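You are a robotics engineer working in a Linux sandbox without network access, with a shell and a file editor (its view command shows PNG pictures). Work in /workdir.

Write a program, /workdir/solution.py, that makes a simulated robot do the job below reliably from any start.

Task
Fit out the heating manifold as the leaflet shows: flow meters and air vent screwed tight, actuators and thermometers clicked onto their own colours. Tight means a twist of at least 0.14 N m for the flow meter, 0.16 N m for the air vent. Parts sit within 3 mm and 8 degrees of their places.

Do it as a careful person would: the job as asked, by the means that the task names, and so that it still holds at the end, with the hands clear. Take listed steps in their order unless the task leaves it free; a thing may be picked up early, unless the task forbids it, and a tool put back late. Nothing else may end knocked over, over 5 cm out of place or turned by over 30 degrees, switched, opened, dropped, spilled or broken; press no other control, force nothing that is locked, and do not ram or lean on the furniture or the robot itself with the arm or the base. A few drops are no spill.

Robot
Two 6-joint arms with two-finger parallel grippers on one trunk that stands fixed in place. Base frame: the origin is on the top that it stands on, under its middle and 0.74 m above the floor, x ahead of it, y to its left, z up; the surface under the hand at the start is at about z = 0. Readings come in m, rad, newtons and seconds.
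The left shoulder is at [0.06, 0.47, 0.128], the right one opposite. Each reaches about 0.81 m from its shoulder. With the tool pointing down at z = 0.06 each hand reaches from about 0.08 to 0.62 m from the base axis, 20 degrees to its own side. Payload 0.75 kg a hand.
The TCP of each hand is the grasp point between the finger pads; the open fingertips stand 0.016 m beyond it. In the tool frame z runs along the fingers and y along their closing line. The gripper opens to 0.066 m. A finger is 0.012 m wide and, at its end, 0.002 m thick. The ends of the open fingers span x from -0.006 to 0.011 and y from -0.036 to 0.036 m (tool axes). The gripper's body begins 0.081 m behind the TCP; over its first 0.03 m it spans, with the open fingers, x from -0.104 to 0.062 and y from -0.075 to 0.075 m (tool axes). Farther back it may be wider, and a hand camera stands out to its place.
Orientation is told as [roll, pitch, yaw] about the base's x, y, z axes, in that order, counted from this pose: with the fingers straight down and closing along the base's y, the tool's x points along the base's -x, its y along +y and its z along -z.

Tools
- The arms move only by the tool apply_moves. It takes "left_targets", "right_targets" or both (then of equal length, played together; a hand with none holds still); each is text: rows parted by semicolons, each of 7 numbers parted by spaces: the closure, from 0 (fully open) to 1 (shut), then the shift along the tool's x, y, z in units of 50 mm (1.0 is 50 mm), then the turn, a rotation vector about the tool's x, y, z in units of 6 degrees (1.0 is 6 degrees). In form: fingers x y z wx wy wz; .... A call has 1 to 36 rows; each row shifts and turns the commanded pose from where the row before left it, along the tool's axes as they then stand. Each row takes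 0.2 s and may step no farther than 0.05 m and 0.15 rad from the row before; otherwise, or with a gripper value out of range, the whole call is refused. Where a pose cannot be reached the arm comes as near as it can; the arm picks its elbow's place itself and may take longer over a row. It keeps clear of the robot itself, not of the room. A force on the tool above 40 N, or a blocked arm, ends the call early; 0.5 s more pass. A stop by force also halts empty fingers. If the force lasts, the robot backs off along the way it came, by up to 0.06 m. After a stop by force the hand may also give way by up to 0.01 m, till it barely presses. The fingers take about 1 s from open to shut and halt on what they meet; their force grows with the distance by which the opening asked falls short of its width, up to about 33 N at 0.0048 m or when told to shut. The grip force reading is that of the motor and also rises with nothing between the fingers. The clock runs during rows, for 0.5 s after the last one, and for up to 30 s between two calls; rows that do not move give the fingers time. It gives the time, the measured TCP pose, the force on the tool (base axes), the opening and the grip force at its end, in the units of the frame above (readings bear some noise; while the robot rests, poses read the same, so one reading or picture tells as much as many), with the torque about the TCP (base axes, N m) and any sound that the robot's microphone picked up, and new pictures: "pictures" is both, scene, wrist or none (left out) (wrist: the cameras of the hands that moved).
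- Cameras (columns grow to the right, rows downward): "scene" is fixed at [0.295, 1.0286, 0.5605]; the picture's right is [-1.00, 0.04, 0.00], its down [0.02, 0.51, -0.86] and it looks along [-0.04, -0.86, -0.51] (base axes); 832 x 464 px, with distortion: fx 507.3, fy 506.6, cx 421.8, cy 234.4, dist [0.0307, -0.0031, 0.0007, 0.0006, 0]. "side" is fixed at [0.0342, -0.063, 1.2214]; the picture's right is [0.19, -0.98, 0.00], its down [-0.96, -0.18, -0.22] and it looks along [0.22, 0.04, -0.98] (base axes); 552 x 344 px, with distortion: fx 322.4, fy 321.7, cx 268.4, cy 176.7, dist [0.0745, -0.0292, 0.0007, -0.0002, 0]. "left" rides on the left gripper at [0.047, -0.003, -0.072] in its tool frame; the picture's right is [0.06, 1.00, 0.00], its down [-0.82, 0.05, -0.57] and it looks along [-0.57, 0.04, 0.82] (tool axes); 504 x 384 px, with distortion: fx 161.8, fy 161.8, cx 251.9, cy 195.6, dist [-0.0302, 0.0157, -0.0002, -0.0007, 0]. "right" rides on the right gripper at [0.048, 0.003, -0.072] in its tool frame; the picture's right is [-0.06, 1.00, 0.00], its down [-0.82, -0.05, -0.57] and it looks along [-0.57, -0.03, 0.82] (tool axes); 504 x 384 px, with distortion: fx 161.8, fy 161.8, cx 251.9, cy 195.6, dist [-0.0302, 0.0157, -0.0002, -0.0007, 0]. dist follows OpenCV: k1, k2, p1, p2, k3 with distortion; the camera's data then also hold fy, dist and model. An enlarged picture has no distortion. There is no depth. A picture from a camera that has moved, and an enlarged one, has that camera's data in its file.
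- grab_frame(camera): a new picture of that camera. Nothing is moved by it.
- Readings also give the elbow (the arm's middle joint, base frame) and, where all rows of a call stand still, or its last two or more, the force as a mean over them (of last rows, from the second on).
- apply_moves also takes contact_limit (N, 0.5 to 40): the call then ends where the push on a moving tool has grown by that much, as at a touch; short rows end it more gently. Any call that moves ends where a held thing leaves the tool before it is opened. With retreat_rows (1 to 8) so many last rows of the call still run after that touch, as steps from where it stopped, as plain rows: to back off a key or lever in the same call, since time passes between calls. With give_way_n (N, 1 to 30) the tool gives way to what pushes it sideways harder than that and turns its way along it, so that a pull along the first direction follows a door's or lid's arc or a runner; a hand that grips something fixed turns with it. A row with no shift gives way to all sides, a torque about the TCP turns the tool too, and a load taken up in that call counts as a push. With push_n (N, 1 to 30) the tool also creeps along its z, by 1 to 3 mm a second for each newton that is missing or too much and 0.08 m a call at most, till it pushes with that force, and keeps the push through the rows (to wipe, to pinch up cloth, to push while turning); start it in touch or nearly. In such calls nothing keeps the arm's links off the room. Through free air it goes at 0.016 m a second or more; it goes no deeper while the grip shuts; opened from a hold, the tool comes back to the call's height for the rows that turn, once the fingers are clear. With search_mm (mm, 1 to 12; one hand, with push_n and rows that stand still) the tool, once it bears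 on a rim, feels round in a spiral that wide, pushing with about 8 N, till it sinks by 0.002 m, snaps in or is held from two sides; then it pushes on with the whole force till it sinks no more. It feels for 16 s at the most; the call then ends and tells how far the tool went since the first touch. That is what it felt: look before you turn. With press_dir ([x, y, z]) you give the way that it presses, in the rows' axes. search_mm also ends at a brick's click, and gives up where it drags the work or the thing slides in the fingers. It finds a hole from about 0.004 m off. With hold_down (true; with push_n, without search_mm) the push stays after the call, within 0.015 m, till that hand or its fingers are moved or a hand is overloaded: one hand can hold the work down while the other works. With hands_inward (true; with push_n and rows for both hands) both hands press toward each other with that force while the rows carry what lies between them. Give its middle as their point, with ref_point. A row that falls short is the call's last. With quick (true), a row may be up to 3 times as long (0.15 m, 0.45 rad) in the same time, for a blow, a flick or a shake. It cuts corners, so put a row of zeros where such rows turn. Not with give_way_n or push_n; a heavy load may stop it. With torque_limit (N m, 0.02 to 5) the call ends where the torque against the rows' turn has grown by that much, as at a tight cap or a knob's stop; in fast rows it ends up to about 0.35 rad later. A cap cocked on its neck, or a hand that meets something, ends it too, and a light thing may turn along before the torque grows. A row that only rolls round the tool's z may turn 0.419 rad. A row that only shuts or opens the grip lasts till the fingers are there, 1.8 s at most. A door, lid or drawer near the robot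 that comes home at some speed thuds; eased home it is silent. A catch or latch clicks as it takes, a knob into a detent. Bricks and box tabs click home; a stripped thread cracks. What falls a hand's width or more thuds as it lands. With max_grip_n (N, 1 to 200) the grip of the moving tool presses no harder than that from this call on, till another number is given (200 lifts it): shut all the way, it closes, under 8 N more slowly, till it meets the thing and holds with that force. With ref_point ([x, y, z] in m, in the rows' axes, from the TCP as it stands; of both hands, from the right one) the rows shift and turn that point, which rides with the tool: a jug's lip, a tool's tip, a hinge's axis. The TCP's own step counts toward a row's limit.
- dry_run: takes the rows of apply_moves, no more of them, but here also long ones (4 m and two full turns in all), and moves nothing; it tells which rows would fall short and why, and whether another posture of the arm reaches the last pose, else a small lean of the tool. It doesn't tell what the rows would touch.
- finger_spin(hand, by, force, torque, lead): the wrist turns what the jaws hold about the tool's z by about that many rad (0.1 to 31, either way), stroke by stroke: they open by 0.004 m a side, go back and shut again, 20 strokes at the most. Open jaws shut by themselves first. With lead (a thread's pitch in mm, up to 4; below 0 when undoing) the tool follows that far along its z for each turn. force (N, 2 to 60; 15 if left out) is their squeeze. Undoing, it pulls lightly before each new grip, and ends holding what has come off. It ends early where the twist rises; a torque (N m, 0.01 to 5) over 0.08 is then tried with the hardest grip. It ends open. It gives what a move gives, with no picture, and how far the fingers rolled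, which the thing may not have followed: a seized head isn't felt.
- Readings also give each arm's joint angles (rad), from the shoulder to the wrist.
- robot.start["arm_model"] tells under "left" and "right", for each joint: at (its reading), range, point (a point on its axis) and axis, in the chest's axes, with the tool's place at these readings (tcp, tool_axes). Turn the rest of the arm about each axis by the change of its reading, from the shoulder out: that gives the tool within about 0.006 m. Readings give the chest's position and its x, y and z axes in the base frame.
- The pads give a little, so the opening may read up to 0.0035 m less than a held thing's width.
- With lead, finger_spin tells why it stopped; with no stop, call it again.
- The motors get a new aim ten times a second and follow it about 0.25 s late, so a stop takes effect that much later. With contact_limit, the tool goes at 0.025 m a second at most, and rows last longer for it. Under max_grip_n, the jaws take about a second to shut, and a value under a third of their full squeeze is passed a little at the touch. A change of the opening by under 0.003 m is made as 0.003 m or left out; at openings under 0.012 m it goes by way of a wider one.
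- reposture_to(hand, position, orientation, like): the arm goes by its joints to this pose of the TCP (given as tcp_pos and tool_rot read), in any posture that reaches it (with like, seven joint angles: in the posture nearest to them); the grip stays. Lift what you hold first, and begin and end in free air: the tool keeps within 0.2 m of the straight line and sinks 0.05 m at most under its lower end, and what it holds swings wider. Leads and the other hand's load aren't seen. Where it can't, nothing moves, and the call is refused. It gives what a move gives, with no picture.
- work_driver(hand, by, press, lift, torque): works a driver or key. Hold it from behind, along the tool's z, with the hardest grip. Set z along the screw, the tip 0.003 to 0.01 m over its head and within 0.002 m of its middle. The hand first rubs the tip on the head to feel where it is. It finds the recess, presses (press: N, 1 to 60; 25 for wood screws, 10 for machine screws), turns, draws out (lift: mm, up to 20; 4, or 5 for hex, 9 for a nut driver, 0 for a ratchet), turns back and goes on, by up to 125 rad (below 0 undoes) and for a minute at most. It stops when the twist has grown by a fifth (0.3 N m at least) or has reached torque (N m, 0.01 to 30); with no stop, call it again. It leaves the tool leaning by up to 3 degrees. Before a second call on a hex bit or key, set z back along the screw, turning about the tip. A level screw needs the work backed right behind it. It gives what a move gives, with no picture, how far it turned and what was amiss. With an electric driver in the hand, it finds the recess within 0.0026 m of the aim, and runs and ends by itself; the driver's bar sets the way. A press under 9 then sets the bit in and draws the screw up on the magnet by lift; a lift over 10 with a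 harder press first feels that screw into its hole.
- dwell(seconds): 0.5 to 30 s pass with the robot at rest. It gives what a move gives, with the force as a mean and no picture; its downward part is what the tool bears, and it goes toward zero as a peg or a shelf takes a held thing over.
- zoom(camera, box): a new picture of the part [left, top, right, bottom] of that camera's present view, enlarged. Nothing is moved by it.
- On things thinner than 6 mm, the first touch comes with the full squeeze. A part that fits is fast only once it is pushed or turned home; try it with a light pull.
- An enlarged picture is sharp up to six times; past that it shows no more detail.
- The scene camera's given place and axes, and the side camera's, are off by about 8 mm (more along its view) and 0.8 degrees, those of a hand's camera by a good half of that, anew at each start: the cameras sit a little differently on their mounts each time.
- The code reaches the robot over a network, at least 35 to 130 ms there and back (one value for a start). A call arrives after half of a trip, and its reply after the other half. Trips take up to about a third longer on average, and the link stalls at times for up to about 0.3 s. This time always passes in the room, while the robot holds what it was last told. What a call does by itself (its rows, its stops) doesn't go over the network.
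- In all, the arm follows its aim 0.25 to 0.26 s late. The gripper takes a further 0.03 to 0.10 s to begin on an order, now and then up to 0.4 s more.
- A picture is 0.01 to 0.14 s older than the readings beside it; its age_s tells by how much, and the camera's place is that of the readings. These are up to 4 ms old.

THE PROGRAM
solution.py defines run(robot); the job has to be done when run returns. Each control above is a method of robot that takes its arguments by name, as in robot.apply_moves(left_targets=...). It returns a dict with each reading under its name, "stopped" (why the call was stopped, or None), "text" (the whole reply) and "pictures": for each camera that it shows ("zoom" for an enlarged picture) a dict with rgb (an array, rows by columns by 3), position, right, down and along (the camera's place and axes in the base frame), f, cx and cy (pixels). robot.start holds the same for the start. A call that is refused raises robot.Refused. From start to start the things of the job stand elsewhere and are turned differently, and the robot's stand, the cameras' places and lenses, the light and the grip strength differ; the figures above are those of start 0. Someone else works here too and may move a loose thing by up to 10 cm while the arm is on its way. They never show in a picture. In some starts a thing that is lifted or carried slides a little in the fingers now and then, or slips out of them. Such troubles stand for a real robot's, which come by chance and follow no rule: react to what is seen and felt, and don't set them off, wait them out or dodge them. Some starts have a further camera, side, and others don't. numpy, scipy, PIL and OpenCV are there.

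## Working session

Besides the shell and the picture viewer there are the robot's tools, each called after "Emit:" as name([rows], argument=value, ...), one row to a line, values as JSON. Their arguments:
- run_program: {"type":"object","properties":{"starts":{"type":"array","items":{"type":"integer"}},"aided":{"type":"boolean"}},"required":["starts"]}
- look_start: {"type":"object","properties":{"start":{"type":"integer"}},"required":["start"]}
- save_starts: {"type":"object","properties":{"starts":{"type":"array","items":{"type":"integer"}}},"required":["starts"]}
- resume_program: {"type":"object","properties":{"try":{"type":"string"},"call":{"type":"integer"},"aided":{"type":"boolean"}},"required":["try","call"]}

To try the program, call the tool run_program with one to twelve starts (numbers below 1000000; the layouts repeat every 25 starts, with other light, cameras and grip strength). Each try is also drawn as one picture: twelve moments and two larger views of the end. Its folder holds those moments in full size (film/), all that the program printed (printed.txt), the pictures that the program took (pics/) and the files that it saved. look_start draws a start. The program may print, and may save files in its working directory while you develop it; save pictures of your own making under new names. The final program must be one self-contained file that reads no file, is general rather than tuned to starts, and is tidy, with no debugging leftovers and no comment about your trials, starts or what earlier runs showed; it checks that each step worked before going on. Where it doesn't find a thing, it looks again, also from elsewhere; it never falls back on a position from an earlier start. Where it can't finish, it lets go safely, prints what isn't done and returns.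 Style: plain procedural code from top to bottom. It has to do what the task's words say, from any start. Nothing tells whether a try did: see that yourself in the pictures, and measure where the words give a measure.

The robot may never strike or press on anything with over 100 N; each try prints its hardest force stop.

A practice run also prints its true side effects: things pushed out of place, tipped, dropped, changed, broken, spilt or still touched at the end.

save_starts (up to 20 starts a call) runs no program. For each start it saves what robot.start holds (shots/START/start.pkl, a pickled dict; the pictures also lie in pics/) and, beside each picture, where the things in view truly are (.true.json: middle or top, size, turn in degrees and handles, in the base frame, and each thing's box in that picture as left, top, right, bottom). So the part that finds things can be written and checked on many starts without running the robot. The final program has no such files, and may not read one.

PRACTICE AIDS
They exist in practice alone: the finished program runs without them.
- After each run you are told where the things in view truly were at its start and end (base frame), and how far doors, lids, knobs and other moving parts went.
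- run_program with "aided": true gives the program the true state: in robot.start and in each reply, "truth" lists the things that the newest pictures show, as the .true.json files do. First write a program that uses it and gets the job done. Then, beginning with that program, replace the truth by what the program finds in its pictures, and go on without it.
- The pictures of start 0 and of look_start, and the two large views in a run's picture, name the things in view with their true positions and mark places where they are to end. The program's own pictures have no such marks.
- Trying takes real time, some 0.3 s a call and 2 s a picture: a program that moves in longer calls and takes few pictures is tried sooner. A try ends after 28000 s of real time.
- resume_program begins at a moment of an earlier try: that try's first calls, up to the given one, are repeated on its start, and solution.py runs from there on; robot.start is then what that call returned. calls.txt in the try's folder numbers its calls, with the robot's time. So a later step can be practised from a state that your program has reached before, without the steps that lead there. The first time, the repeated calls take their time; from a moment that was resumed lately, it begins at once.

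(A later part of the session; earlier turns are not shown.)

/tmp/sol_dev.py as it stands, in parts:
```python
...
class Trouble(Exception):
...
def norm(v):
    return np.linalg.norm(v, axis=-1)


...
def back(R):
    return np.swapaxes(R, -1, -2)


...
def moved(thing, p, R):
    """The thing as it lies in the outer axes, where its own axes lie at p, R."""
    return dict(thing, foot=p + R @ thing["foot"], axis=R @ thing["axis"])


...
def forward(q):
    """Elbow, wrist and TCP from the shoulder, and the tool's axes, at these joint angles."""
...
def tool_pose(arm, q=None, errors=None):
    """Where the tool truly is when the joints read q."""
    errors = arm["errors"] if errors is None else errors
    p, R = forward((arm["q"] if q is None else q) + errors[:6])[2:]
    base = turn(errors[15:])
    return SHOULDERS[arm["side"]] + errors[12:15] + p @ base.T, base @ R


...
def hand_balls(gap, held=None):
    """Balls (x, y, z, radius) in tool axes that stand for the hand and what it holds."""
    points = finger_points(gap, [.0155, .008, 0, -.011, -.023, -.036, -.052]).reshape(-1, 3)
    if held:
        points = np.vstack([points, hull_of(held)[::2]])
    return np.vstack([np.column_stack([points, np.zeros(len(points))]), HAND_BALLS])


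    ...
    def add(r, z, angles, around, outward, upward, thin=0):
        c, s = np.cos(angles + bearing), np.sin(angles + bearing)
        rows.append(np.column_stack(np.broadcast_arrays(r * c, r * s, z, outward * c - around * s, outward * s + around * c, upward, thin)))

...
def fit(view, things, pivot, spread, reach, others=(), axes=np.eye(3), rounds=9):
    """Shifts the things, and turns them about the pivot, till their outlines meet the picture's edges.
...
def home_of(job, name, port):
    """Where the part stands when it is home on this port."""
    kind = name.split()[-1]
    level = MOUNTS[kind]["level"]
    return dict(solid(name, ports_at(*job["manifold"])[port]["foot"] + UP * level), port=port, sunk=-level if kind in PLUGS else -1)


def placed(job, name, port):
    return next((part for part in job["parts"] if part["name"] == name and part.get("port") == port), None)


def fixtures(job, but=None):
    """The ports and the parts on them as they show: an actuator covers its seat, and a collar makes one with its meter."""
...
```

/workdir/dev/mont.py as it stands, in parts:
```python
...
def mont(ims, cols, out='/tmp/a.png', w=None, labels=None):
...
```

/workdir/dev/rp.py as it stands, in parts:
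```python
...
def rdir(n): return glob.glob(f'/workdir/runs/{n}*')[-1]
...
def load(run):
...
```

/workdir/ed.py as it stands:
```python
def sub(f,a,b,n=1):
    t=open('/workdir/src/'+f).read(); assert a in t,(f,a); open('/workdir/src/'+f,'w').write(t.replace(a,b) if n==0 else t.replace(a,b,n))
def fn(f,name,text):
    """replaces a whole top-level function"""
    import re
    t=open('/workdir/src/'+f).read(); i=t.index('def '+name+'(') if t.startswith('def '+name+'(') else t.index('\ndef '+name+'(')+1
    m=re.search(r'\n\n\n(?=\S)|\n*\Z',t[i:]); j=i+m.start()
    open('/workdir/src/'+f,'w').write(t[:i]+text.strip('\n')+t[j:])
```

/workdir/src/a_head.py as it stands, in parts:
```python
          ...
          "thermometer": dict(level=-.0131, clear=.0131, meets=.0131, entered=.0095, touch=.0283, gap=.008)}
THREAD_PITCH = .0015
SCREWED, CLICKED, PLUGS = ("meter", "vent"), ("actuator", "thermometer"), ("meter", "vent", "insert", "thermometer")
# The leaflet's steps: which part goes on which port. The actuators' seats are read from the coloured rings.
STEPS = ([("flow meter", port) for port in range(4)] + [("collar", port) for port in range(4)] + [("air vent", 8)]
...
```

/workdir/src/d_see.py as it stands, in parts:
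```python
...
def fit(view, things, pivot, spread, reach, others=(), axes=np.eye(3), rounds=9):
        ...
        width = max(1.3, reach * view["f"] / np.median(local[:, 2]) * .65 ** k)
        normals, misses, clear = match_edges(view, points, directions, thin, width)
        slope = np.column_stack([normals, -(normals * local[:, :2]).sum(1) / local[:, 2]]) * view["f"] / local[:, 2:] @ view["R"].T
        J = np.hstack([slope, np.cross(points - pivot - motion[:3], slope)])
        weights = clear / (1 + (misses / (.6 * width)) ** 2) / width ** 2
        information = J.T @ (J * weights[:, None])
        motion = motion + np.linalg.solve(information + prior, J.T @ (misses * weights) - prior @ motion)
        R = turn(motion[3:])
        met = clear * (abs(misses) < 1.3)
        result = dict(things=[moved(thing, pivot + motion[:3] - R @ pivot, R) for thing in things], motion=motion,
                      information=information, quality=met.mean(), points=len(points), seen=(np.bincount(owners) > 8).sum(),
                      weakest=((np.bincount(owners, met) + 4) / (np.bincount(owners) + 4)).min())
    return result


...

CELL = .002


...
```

View /tmp/a.png

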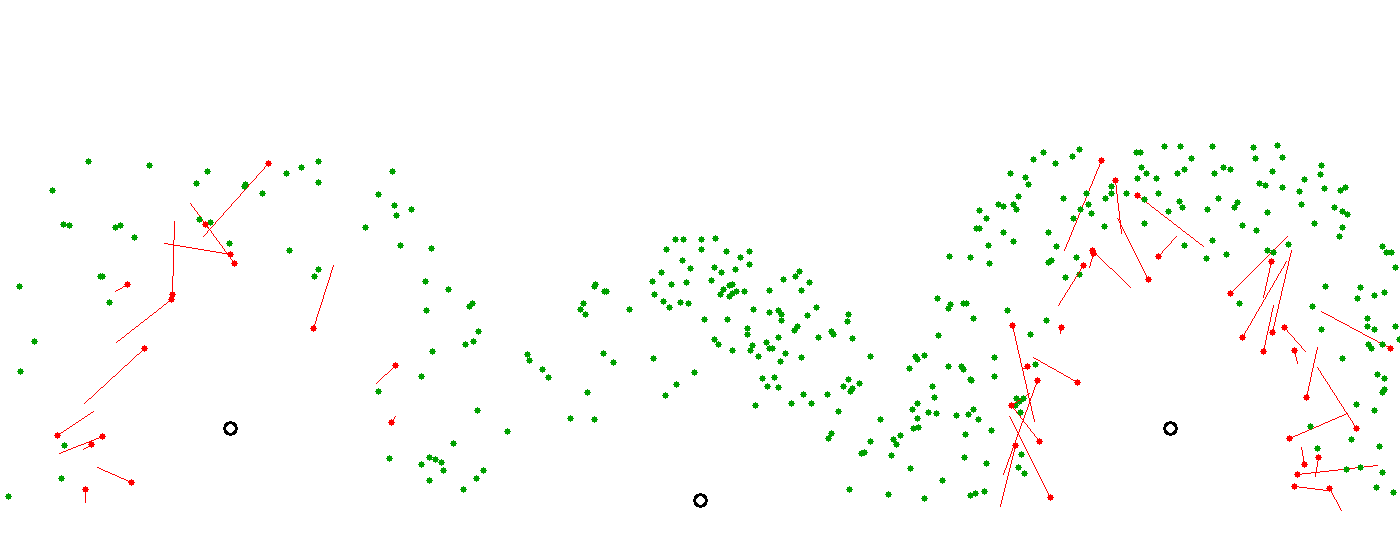

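```bash
cd /workdir && cat > /tmp/t.py <<'E'
o=pickle.load(open(rdir('029')+'/dry.pkl','rb'))
bad=np.array(['body' in t for s,q,t in o]); Q=np.array([q for s,q,t in o])
e,w,p,R=forward(Q)
res=[]
for z in np.arange(-.2,.021,.01):
  for x in (-.06,-.04,-.02,0,.02,.04):
    P=p+R@np.array([x,0,z])
    for lo in (-.128,-.08,-.04):
      for hi in (-.08,-.04,0,.04,.1):
        if hi<lo: continue
        d=np.hypot(np.hypot(P[:,0],P[:,1]),P[:,2]-np.clip(P[:,2],lo,hi))
        th=d[bad].max(); res.append(((d[~bad]<=th).sum(),z,x,lo,hi,th))
res.sort()
for r in res[:6]: print(np.round(r,3))
B=hand_balls(.05); P=p[:,None]+B[:,:3]@back(R); d=(np.hypot(P[...,0],P[...,1])-B[:,3]).min(1)
print(np.sort(d[bad])[-8:]*1000,(d[~bad]<d[bad].max()).sum(), np.sort(d[~bad])[:8]*1000)
E
./rx /tmp/t.py
```

```text
[38.   -0.07 -0.02 -0.13  0.    0.19]
[38.   -0.07 -0.02 -0.13  0.04  0.19]
[38.   -0.07 -0.02 -0.13  0.1   0.19]
[38.   -0.07 -0.02 -0.08  0.    0.19]
[38.   -0.07 -0.02 -0.08  0.04  0.19]
[38.   -0.07 -0.02 -0.08  0.1   0.19]
[102.66 104.6  104.9  105.58 106.98 110.15 110.89 116.18] 43 [67.51 71.79 72.99 73.03 75.44 76.43 78.55 84.51]
```

```bash
cd /workdir && cat > /tmp/t.py <<'E'
import re
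from scipy.optimize import minimize
o=pickle.load(open(rdir('029')+'/dry.pkl','rb'))
bad=np.array(['body' in t for s,q,t in o]); Q=np.array([q for s,q,t in o])
e,w,p,R=forward(Q)
def seg(a,b,n=12): return a[:,None]+(b-a)[:,None]*np.linspace(0,1,n)[:,None]
def dcol(P,lo,hi): return np.hypot(np.hypot(P[...,0],P[...,1]),P[...,2]-np.clip(P[...,2],lo,hi))
def dup(P):
    t=np.clip((P*e[:,None]).sum(-1)/(e*e).sum(-1)[:,None],0,1); return norm(P-t[...,None]*e[:,None])
F={}
for nm,v in dict(tip=(0,0,0),m=(0,0,-.05),b=(0,0,-.1),w=(0,0,-.15),s=(-.085,0,-.11),c=(.05,0,-.083),yp=(0,.06,-.095),yn=(0,-.06,-.095)).items():
    P=(p+R@np.array(v))[:,None]; F[nm]=dcol(P,-.128,0)[:,0]
F['y']=np.minimum(F.pop('yp'),F.pop('yn'))
F['up']=dup(seg(p,w)).min(1)
sh=[float(re.findall(r'short by ([\d.]+) m',t)[-1]) if b else 0 for (s,q,t),b in zip(o,bad)]
print(list(F)); 
for k in np.argsort(F['m']):
    if F['m'][k]<.2 and (bad[k] or F['m'][k]<.175): print('B' if bad[k] else '.',*[int(F[n][k]*1000) for n in F],int(sh[k]*1000),end=' | ')
E
./rx /tmp/t.py | fold -w 200
```

```text
['tip', 'm', 'b', 'w', 's', 'c', 'y', 'up']
B 108 121 136 161 215 91 123 127 6 | B 107 123 146 177 179 136 98 128 42 | B 122 124 134 154 197 103 97 130 71 | B 99 124 149 179 227 98 154 129 56 | B 113 128 145 170 124 172 107 135 63 | . 125 133 1
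41 153 226 88 152 141 0 | B 137 134 135 151 201 109 96 133 47 | B 136 135 135 142 206 103 105 135 33 | B 140 139 140 157 218 100 119 138 19 | B 132 141 160 185 180 152 105 154 57 | B 104 143 181 221 1
77 191 152 127 26 | . 145 143 142 153 227 92 152 142 0 | B 139 143 148 162 103 187 118 146 43 | B 117 143 170 203 247 121 170 141 36 | B 131 144 160 187 127 191 130 145 15 | B 166 144 124 116 191 99 1
00 116 11 | . 155 145 137 144 212 102 113 137 0 | B 142 145 150 162 191 141 93 149 49 | . 151 148 145 151 227 100 138 145 0 | B 119 148 178 208 194 181 127 156 64 | B 138 149 162 183 135 192 121 154 2
0 | B 127 149 171 198 248 123 158 154 53 | B 133 149 164 185 237 126 136 157 48 | B 138 149 171 199 174 169 120 163 49 | B 150 150 151 158 189 146 93 151 52 | B 143 151 159 172 109 196 130 159 34 | B 
159 151 145 154 206 125 101 145 12 | B 125 152 180 211 161 198 144 154 57 | B 144 152 167 187 169 179 110 161 24 | . 151 153 162 180 239 116 140 158 0 | B 151 153 154 160 170 166 95 155 25 | B 179 153
 135 129 205 107 103 129 59 | . 150 153 159 172 236 116 136 158 0 | B 125 153 182 214 218 170 134 151 37 | . 154 154 154 167 234 111 138 154 0 | B 172 154 136 124 120 169 93 123 47 | B 160 154 152 165
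 117 189 114 152 18 | B 153 154 156 165 139 185 107 157 44 | . 155 155 158 175 244 106 168 156 0 | . 162 156 152 161 237 103 158 152 0 | B 171 157 143 135 167 155 87 135 38 | B 157 159 161 170 128 195
 119 161 29 | B 129 159 191 225 263 143 196 159 21 | . 148 160 171 190 254 121 166 166 0 | B 164 160 156 164 135 187 109 156 21 | . 155 161 169 189 253 117 169 162 0 | B 173 161 150 144 209 133 109 14
4 16 | B 127 162 198 235 206 199 158 147 33 | B 137 163 191 222 253 152 165 163 21 | B 161 163 165 174 196 165 106 165 6 | . 151 163 176 195 168 193 124 172 0 | . 144 164 185 208 166 207 140 175 0 | .
 140 165 191 220 266 144 176 167 0 | . 149 166 183 208 264 132 178 168 0 | B 154 166 181 203 216 171 125 171 14 | B 186 168 155 149 185 157 99 148 34 | B 171 169 169 180 143 200 123 168 5 | . 152 169 
187 211 212 185 131 172 0 | . 179 170 162 165 232 131 130 161 0 | B 132 171 210 249 184 226 192 158 16 | . 149 171 196 225 188 204 151 175 0 | . 158 171 187 207 155 216 146 179 0 | . 159 172 185 207 1
41 219 155 175 0 | B 196 172 155 147 158 168 99 146 22 | . 170 173 177 191 261 127 173 175 0 | B 167 175 185 203 235 167 134 179 12 | B 223 189 161 141 216 147 125 130 9 | B 213 191 169 149 115 214 14
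6 138 24 | 
```

```bash
cd /workdir && for r in 028_start0 028_start1 028_start3; do echo $r; grep -E "=====|push|inspect|snap" runs/$r/out.txt | awk '/valve insert 4/{f=1} f' | sed -E 's/^\[[0-9]+\] +//; s/===== (.*) t [0-9.]+/\n\1:/; s/push ([0-9]+) ([0-9]) [-0-9.]+,[-0-9.]+,([-0-9.]+) t[0-9.]+ Fz([-0-9]+)/\1>\3(\4)/; s/inspect.*\[ *[-0-9.]+ +[-0-9.]+ +([-0-9.]+) *\] .*/H=\1/; s/> apply_moves \{\} heard: //' | tr '\n' ' ' | sed -E 's/  +/ /g; s/ (valve|[a-z]+ act|[a-z]+ ther)/\n\1/g' | sed -E 's/(2>[-0-9.]+\([-0-9]+\) )+/2.. /g' | grep ">" | cut -c1-230; done
```

```text
028_start0
valve insert 4: 2.. 8>4.0(8) 8>2.6(17) 15>2.6(19) 22.. H=2.54
valve insert 4: H=2.84 6>2.0(6) 6>1.0(16) 14>0.6(21) 22.. 28>0.6(32) 33>0.6(34) H=1.56
valve insert 4: H=2.01 6>0.5(5) 6>0.4(17) 14>0.4(23) 22.. 28>0.4(31) 33>0.4(37) H=1.18
valve insert 5: 2.. 4>10.1(5) 4>7.3(2) 8>5.4(13) 8>4.5(11) 15>3.1(18) 22.. H=2.23
valve insert 5: H=3.73 6>2.6(4) 6>2.0(19) 14>0.4(20) 14>0.4(20) 22.. 28>0.3(36) 33>0.3(38) H=1.36
valve insert 6: 2.. 8>5.6(11) 8>5.0(9) 15>3.6(17) 22.. 22.. H=0.69
valve insert 7: 2.. 8>4.6(7) 8>3.3(8) 15>2.6(18) 22.. 22.. H=0.94
blue actuator 4: 2.. 2>4.2(9)
blue actuator 4: 2.. 4>11.5(12) 4>11.4(10) 2.. 4>11.4(14) 4>11.3(11) 2.. 8>0.7(13) 8>0.8(12) 15>0.6(17) snap 22.. H=0.2
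green actuator 5: 2.. 4>12.0(3) 4>12.0(5) 4>11.5(3) 2.. 4>12.0(8) 4>11.8(8) 2.. 4>11.9(7) 4>12.0(8) 2.. 8>0.9(10) 8>0.9(11) snap 15>-0.1(13) H=0.11
yellow actuator 6: 2.. 2>3.7(10)
yellow actuator 6: 2.. 8>1.4(10) 8>1.3(12) 15>1.2(18) snap 22.. H=0.27
orange actuator 7: 2.. 4>11.7(8) 4>10.9(9) 2.. 8>1.0(9) 8>0.9(9) 15>0.6(14) snap 22.. H=-0.08
red thermometer 9: 2.. 4>10.7(6) 4>9.6(9) 4>7.6(4) 8>4.8(15) 8>4.3(14) 15>4.0(21) snap 22.. H=0.56
blue thermometer 10: 2.. 4>9.1(9) 4>6.8(5) 8>4.5(14) 8>3.8(18) 15>3.6(24) snap 22.. H=-0.12 
028_start1
valve insert 4: 2.. 8>4.9(8) 8>3.3(13) 8>2.3(12) 15>0.4(16) 15>0.4(15) 22.. H=1.98
valve insert 4: H=0.91 6>0.9(2) 6>0.7(13) 14>0.6(16) 22.. 28>0.5(26) 33>0.4(31) H=1.23
valve insert 5: 2.. 4>9.4(3) 8>4.6(12) 8>0.8(10) 8>0.6(9) 15>0.6(15) 22.. 22.. H=1.21
valve insert 6: 2.. 8>5.9(15) 8>3.3(16) 8>2.7(16) 15>1.0(20) 15>1.0(20) 22.. H=2.2
valve insert 6: H=2.03 6>3.0(3) 6>2.8(14) 14>2.6(20) 22.. 22.. 28>1.0(23) 33>0.9(34) H=0.11
valve insert 7: the part has shifted too far in the fingers 2.. 2>25.7(16)
valve insert 7: 2.. 4>13.9(10) 4>10.4(3) 4>7.6(2) 8>3.7(7) 8>3.2(22) 15>3.1(23) 22.. H=3.98
valve insert 7: H=3.24 6>3.7(4) 6>1.8(15) 6>1.8(16) 14>0.9(20) 22.. 28>0.8(33) 33>0.8(38) H=1.15
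blue actuator 4: 2.. 2>2.9(8)
blue actuator 4: 2.. 8>1.0(13) 8>1.1(13) snap 15>-0.0(17) H=0.25
green actuator 5: 2.. 4>11.5(10) 4>11.4(11) 2.. 8>0.7(8) 8>0.4(9) 15>0.3(14) 22.. H=0.77
green actuator 5: H=1.19 6>1.7(10) 6>1.6(17) 14>1.5(20) snap 22.. H=0.06
yellow actuator 6: 2.. 4>13.0(9) 4>4.5(2) 8>1.0(11) 8>0.9(13) 15>0.7(18) snap 22.. H=0.36
orange actuator 7: 2.. 8>1.0(10) 8>1.0(13) 15>0.9(16) snap 22.. H=0.4
red thermometer 9: 2.. 4>14.0(-0) 4>14.0(2) 4>13.9(4) 2.. 4>6.3(7) 8>4.9(11) 15>4.5(16) 22.. H=3.94
red thermometer 9: H=4.1 6>3.3(4) 6>3.3(17) 14>3.0(17) snap 22.. H=0.17
blue thermometer 10: 2.. 4>8.1(7) 8>4.6(10) 8>3.8(14) 15>3.2(18) snap 22.. H=-0.8 
028_start3
valve insert 4: 2.. 4>10.8(4) 4>9.7(8) 8>5.9(14) 8>4.5(14) 15>1.1(18) 15>1.0(17) 22.. H=0.81
valve insert 5: 2.. 8>5.8(12) 8>4.7(17) 15>2.6(21) 15>2.6(23) 22.. 22.. H=1.02
valve insert 6: 2.. 4>14.6(13) 4>14.5(13) 2.. 4>14.1(8) 4>11.1(1) 4>10.0(6) 8>5.8(10) 8>4.9(15) 15>3.6(20) 22.. 22.. H=1.15
valve insert 7: 2.. 8>4.2(12) 8>2.0(19) 8>2.0(21) 15>2.0(27) 22.. H=1.5
valve insert 7: H=1.35 6>1.5(11) 6>1.2(19) 14>0.9(23) 22.. 28>0.8(38) H=0.62
blue actuator 4: 2.. 8>0.8(10) 8>0.7(11) 15>0.6(15) snap 22.. H=-0.72
green actuator 5: 2.. 4>11.6(11) 4>11.4(10) 2.. 8>-0.0(11) 8>-0.0(12) 15>-0.1(15) snap 22.. H=-0.25
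yellow actuator 6: 2.. 8>-0.1(15) snap 8>-1.5(18) H=-0.01
```

```bash
cd /workdir && for r in 028_start0 028_start1 028_start3; do grep -E "twists|inspect" runs/$r/out.txt | grep -A1 twists | grep inspect | sed -E 's/.*inspect [a-z ]+ ([0-9.]+) [0-9]+ \[ *[-0-9.]+ +[-0-9.]+ +([-0-9.]+) *\].*/\2(q\1)/' | tr '\n' ' '; echo; grep "inspect collar" runs/$r/out.txt | sed -E 's/.*inspect [a-z ]+ ([0-9.]+) [0-9]+ \[ *[-0-9.]+ +[-0-9.]+ +([-0-9.]+) *\].*/\2(q\1)/' | tr '\n' ' '; echo; done; grep -h " home " runs/028*/out.txt | awk '{printf "%.2f\n",$3}' | sort | uniq -c | awk '{printf "%s:%s ",$2,$1}'; echo; X=saved ./lg 028_start0 318 345 170
```

```text
0.37(q0.667) 0.05(q0.660) 0.29(q0.685) 0.01(q0.693) -0.26(q0.718) 
-0.54(q0.749) 0.24(q0.722) 0.05(q0.716) -0.69(q0.714) 
-0.09(q0.766) 0.08(q0.737) 0.16(q0.733) 0.28(q0.751) -0.02(q0.747) 
-0.95(q0.726) -0.48(q0.815) -0.02(q0.835) 0.12(q0.781) 
-0.02(q0.734) 0.2(q0.722) 0.16(q0.741) 0.28(q0.738) -0.13(q0.724) 
-0.28(q0.777) 0.37(q0.691) 0.03(q0.765) -0.1(q0.743) 
0.00:3 0.20:1 0.33:1 0.39:1 0.41:1 0.45:1 0.46:1 0.47:2 0.48:1 0.50:1 0.51:1 0.52:3 0.53:7 0.54:3 0.55:6 0.56:9 0.57:4 0.58:5 0.59:5 0.60:4 0.61:5 0.62:5 0.63:5 0.64:2 0.65:6 0.66:7 0.67:9 0.68:3 0.69:7 0.71:5 0.72:1 0.73:7 0.74:3 0.75:3 0.76:2 0.77:4 0.78:3 0.79:7 0.80:5 0.81:4 0.82:2 0.83:1 0.84:1 0.85:1 0.90:1 0.92:1 
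[318] push 4 0 0.3,-0.1,0.4 t0.1 Fz14
[322] home 0.558 590 [-1.53 0.88 -0.05 -2.08 -3.48 6.24]
[322] inspect collar 0.749 153 [0.07 -0.34 -0.54] [0.11 0.77]
[322] ===== collar 1 t 626.700 
[322] plan collar [2.26 -9. 2.28 -9. 2.29 -9. ] mount [1.9 1.51] pick [1.6 -1. 1.61 -1. 1.62 -1. ]
[322] -> 2.293 left [478.63 121.07 6.44] direct 0.028 [2. 0. 20.5] 0.000
[324] again valve insert -1.000 [0. 0. 0. 0. 0.] [0. 0. 0.]
[324] again collar 1.303 [0.85 91. 0.89 0. 0.75] [-1.01 -2.52 1.54]
[325] settle [-0.59 -1.74 -1.78]
[326] settle [0.74 -0.11 0.69]
[327] gripped 26.300 33.200 [2.39 -0.49 20.89] [0. 0.01 -1. ] [2. 0. 20.5]
[330] held 0.933 153 [-0.57 0.1 -0.43] [-0.84 -0.76 -0. ]
[330] home 0.405 341 [-0.3 0.27 0.02 1.06 0.27 1.26]
[330] home 0.389 334 [0.02 0.05 -0.01 -0.34 -1.33 -5.46]
[330] ===== collar 1 t 641.500 the manifold is not where it was
[333] push 2 0 -0.2,2.1,51.5 t0.6 Fz3
[334] push 2 0 0.6,0.1,46.2 t0.4 Fz4
[335] push 2 0 0.9,-0.3,41.2 t0.3 Fz4
[336] push 2 0 0.8,-0.2,35.8 t0.3 Fz4
[337] push 2 0 0.7,0.4,30.3 t0.3 Fz4
[338] push 2 0 0.8,0.1,24.5 t0.3 Fz4
[339] push 2 0 0.7,0.2,20.9 t0.1 Fz9
[340] push 2 0 1.1,-1.0,20.6 t0.1 Fz15
[345] manifold again 0.594 [-0.92 1.01 -0.22 2.52 -0.18 8.74]
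```

```bash
cd /workdir && cat > /tmp/t.py <<'E'
import re
fs=[]
for r in ('028_start0','028_start1','028_start3'):
    for l in open(rdir(r)+'/out.txt'):
        m=re.match(r'\[(\d+)\] +home ([\d.]+) (\d+)',l)
        if m and float(m[2])<.5 and int(m[3])>0: fs.append(sorted(glob.glob(rdir(r)+'/dbg/%04d_*home.jpg'%int(m[1])))[0]); print(r,l.strip()[:60])
fs=list(dict.fromkeys(fs))
mont(fs[:6],2,w=800,labels=[f[14:] for f in fs[:6]])
E
./rx /tmp/t.py
```

```text
028_start0 [330]   home 0.405 341 [-0.3   0.27  0.02  1.06  0.27  1.26]
028_start0 [330]   home 0.389 334 [ 0.02  0.05 -0.01 -0.34 -1.33 -5.46]
028_start0 [421]   home 0.454 558 [ 0.37  0.06  0.02 -0.19 -4.54  5.82]
028_start1 [489]   home 0.328 320 [-0.94 -0.25  0.03 -0.18  0.86  0.5 ]
028_start1 [519]   home 0.203 286 [-0.05 -0.1  -0.   -0.09  0.03 -0.  ]
028_start1 [519]   home 0.462 289 [ 1.8   1.12 -0.01  2.23 -2.12 -0.03]
028_start1 [555]   home 0.465 339 [-0.62 -0.28  0.01  2.88  0.01 -7.93]
028_start1 [584]   home 0.474 324 [ -1.04   0.17   0.01  -0.56  -1.16 -
028_start3 [502]   home 0.476 320 [-0.09 -0.3  -0.01  1.8  -2.23 -5.86]
028_start3 [526]   home 0.498 382 [ -0.75  -0.37  -0.     1.56  -1.25 -
```

View /tmp/a.png

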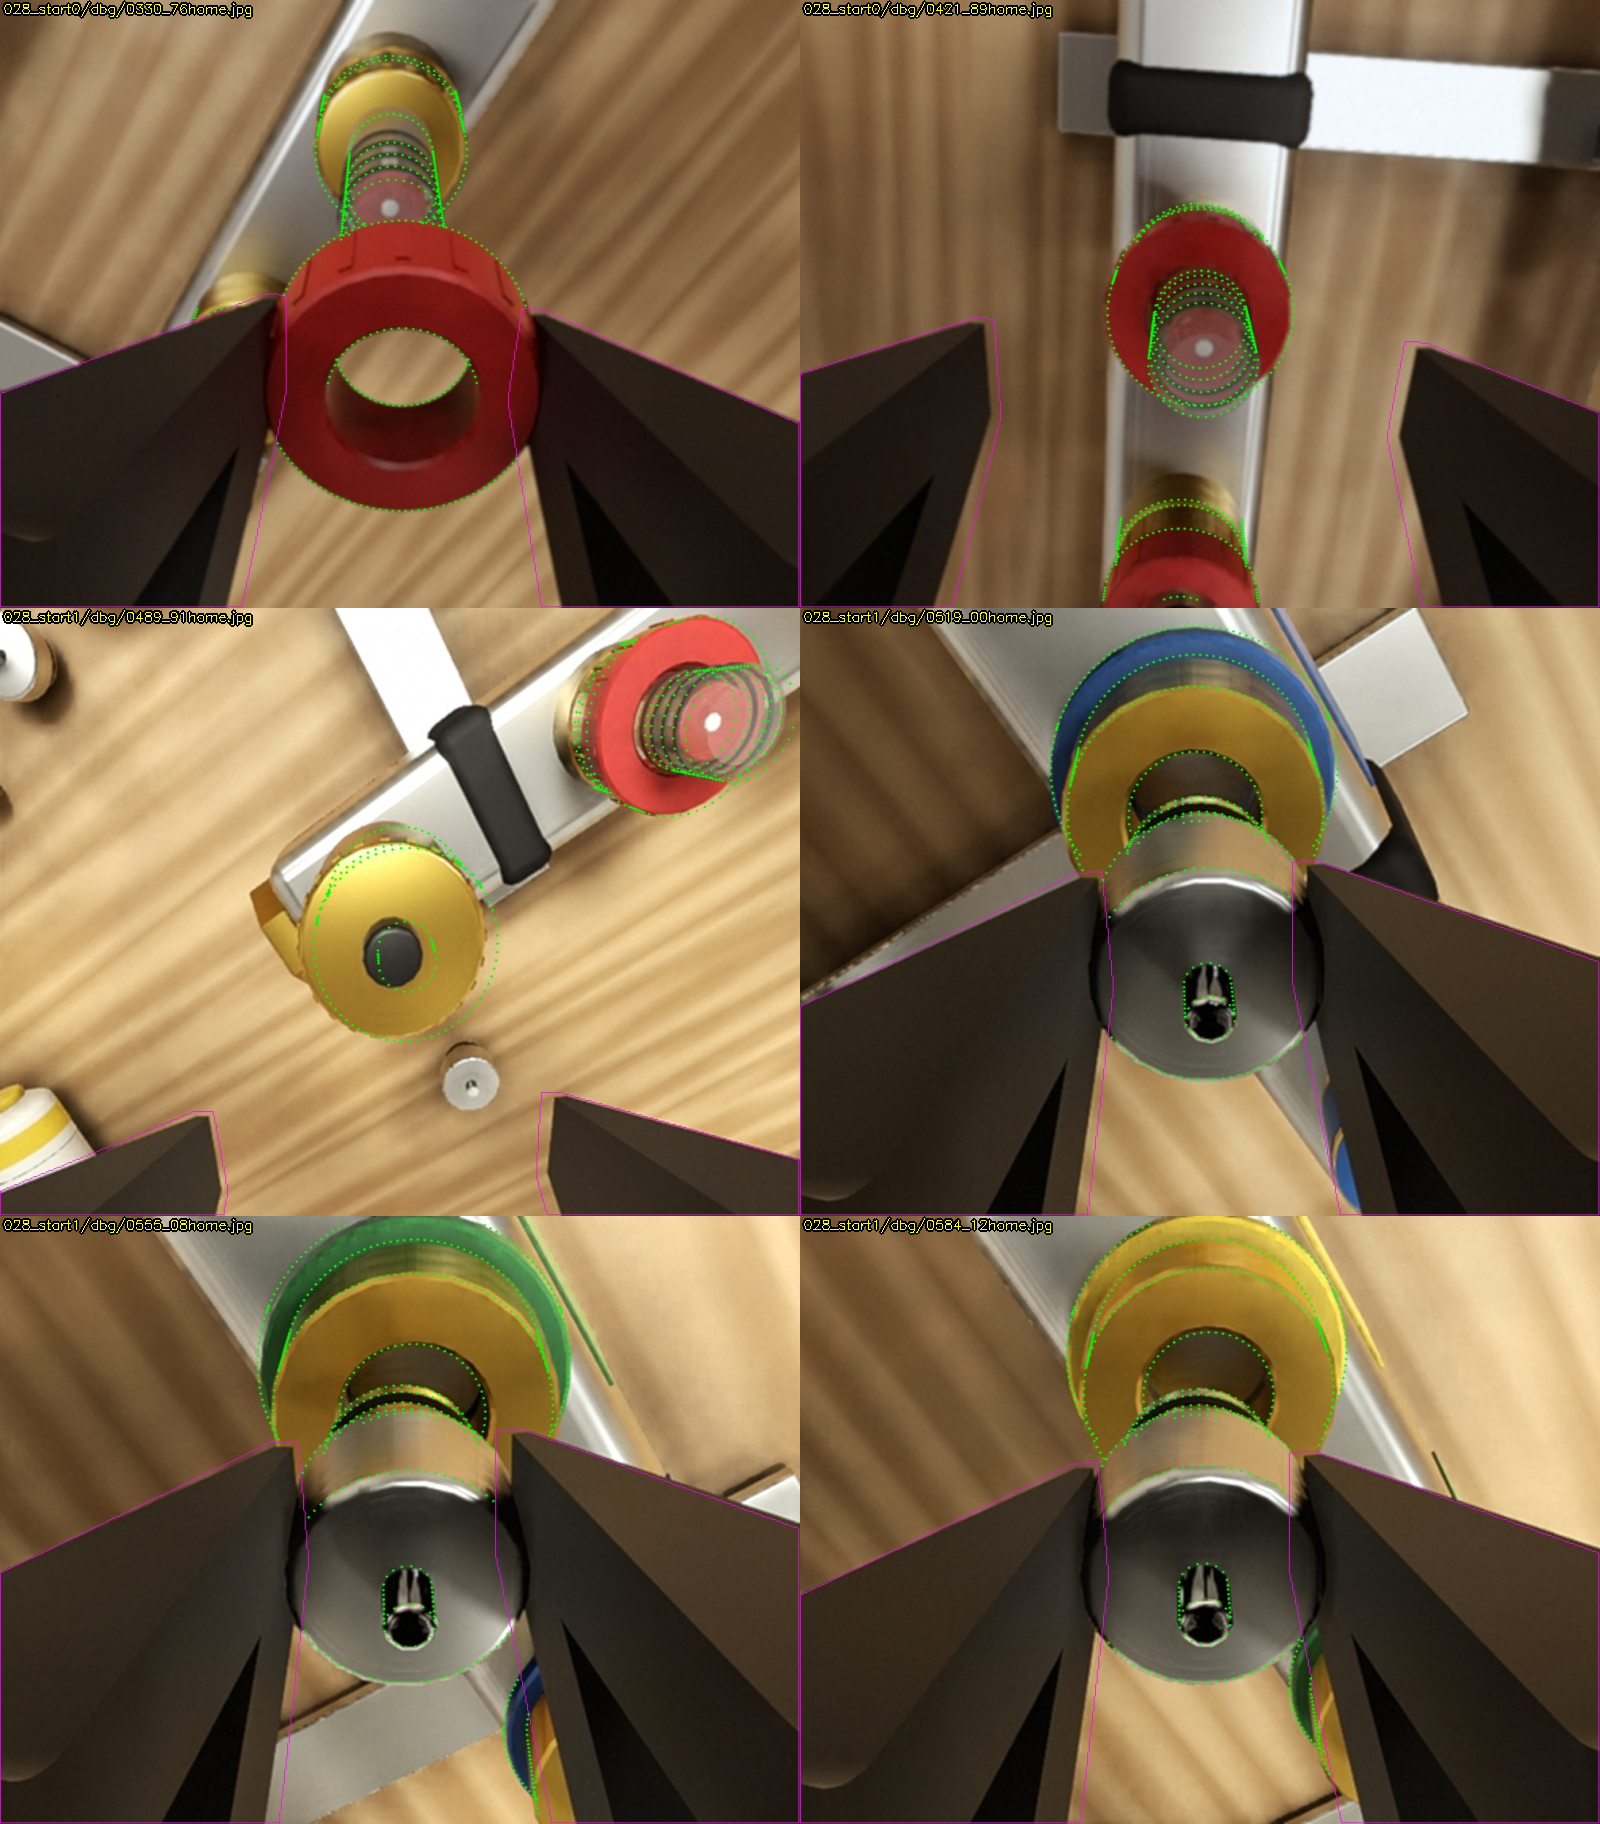

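```bash
cd /workdir && python3 - <<'E'
import sys; sys.path.insert(0,'dev')
from ed import *
sub('d_see',"met = clear * (abs(misses) < 1.3)","met = clear * (abs(misses) < np.maximum(1.3, FIT_TOLERANCE * view[\"f\"] / local[:, 2]))")
sub('d_see',"CELL = .002\n","CELL = .002\n")
sub('a_head',"THREAD_PITCH = .0015\n","THREAD_PITCH = .0015\nFIT_TOLERANCE = .0003\n")
E
cat > /tmp/t.py <<'E'
import re
rng=np.random.default_rng(0); out=[]
for r in ('028_start0','028_start1','028_start3'):
    calls,views,view=load(r); step=None; done=set()
    for l in open(rdir(r)+'/out.txt'):
        m=re.match(r'\[(\d+)\] ===== (.*) (\d+) t ',l)
        if m: step=(int(m[1]),m[2],int(m[3]))
        m=re.match(r'\[(\d+)\] +home ([\d.]+) (\d+)',l)
        if m and float(m[2])<.6 and int(m[3])>40 and m[1] not in done:
            done.add(m[1]); n=int(m[1]); job=pickle.load(open(rdir(r)+'/job_%d.pkl'%step[0],'rb')); arm,v=view(n)
            name,port=step[1:]; home=home_of(job,name,port); part=placed(job,name,port)
            if not arm['held'] and not part: part=home; job['parts'].append(part)
            near=[t for t in fixtures(job,part) if norm((t['foot']-home['foot'])[:2])<.13]
            others=[moved(arm['held'],*tool_pose(arm))] if arm['held'] else [part] if part and name!='collar' else []
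            row=[]
            for tol in (0,.0003,.0005):
                FIT_TOLERANCE=tol
                f=lambda s: fit(v,[moved(t,s,np.eye(3)) for t in near],home['foot']+s,[.002,.002,.0001,.002,.002,.006],.002,others,rounds=7)
                good=max(f(np.array(s)*.003)['quality'] for s in [(0,0,0),(1,0,0),(-1,0,0),(0,1,0),(0,-1,0)])
                bad=max(x['quality'] for x in [f(np.array([np.cos(a),np.sin(a),0])*.012) for a in np.arange(6)*1.05] if x['points']>40 or 1)
                row+=[good,bad]
            out.append(row)
out=np.array(out); print(len(out)); print(np.percentile(out,[0,10,50,90,100],axis=0))
E
time ./rx /tmp/t.py
```

```text
51
[[0.4  0.1  0.4  0.1  0.4  0.1 ]
 [0.46 0.12 0.46 0.12 0.46 0.12]
 [0.55 0.17 0.55 0.17 0.55 0.17]
 [0.6  0.23 0.6  0.23 0.6  0.23]
 [0.62 0.37 0.62 0.37 0.62 0.37]]Traceback (most recent call last):
  File "<stdin>", line 3, in <module>
  File "/workdir/ed.py", line 2, in sub
    t=open('/workdir/src/'+f).read(); assert a in t,(f,a); open('/workdir/src/'+f,'w').write(t.replace(a,b) if n==0 else t.replace(a,b,n))
      ~~~~^^^^^^^^^^^^^^^^^^^
FileNotFoundError: [Errno 2] No such file or directory: '/workdir/src/d_see'

real	2m18.427s
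user	2m18.150s
sys	0m0.190s
```

```bash
cd /workdir && cat ed.py; python3 - <<'E'
from ed import *
sub('d_see.py',"met = clear * (abs(misses) < 1.3)","met = clear * (abs(misses) < np.maximum(1.3, FIT_TOLERANCE * view[\"f\"] / local[:, 2]))")
sub('a_head.py',"THREAD_PITCH = .0015\n","THREAD_PITCH = .0015\nFIT_TOLERANCE = .0003\n")
E
sed -i 's/for tol in (0,.0003,.0005)/for tol in (.0003,.0005)/' /tmp/t.py; ./rx /tmp/t.py
```

```text
def sub(f,a,b,n=1):
    t=open('/workdir/src/'+f).read(); assert a in t,(f,a); open('/workdir/src/'+f,'w').write(t.replace(a,b) if n==0 else t.replace(a,b,n))
def fn(f,name,text):
    """replaces a whole top-level function"""
    import re
    t=open('/workdir/src/'+f).read(); i=t.index('def '+name+'(') if t.startswith('def '+name+'(') else t.index('\ndef '+name+'(')+1
    m=re.search(r'\n\n\n(?=\S)|\n*\Z',t[i:]); j=i+m.start()
    open('/workdir/src/'+f,'w').write(t[:i]+text.strip('\n')+t[j:])
51
[[0.44 0.11 0.56 0.15]
 [0.53 0.12 0.59 0.18]
 [0.56 0.17 0.7  0.22]
 [0.61 0.24 0.78 0.3 ]
 [0.63 0.37 0.88 0.43]]
```

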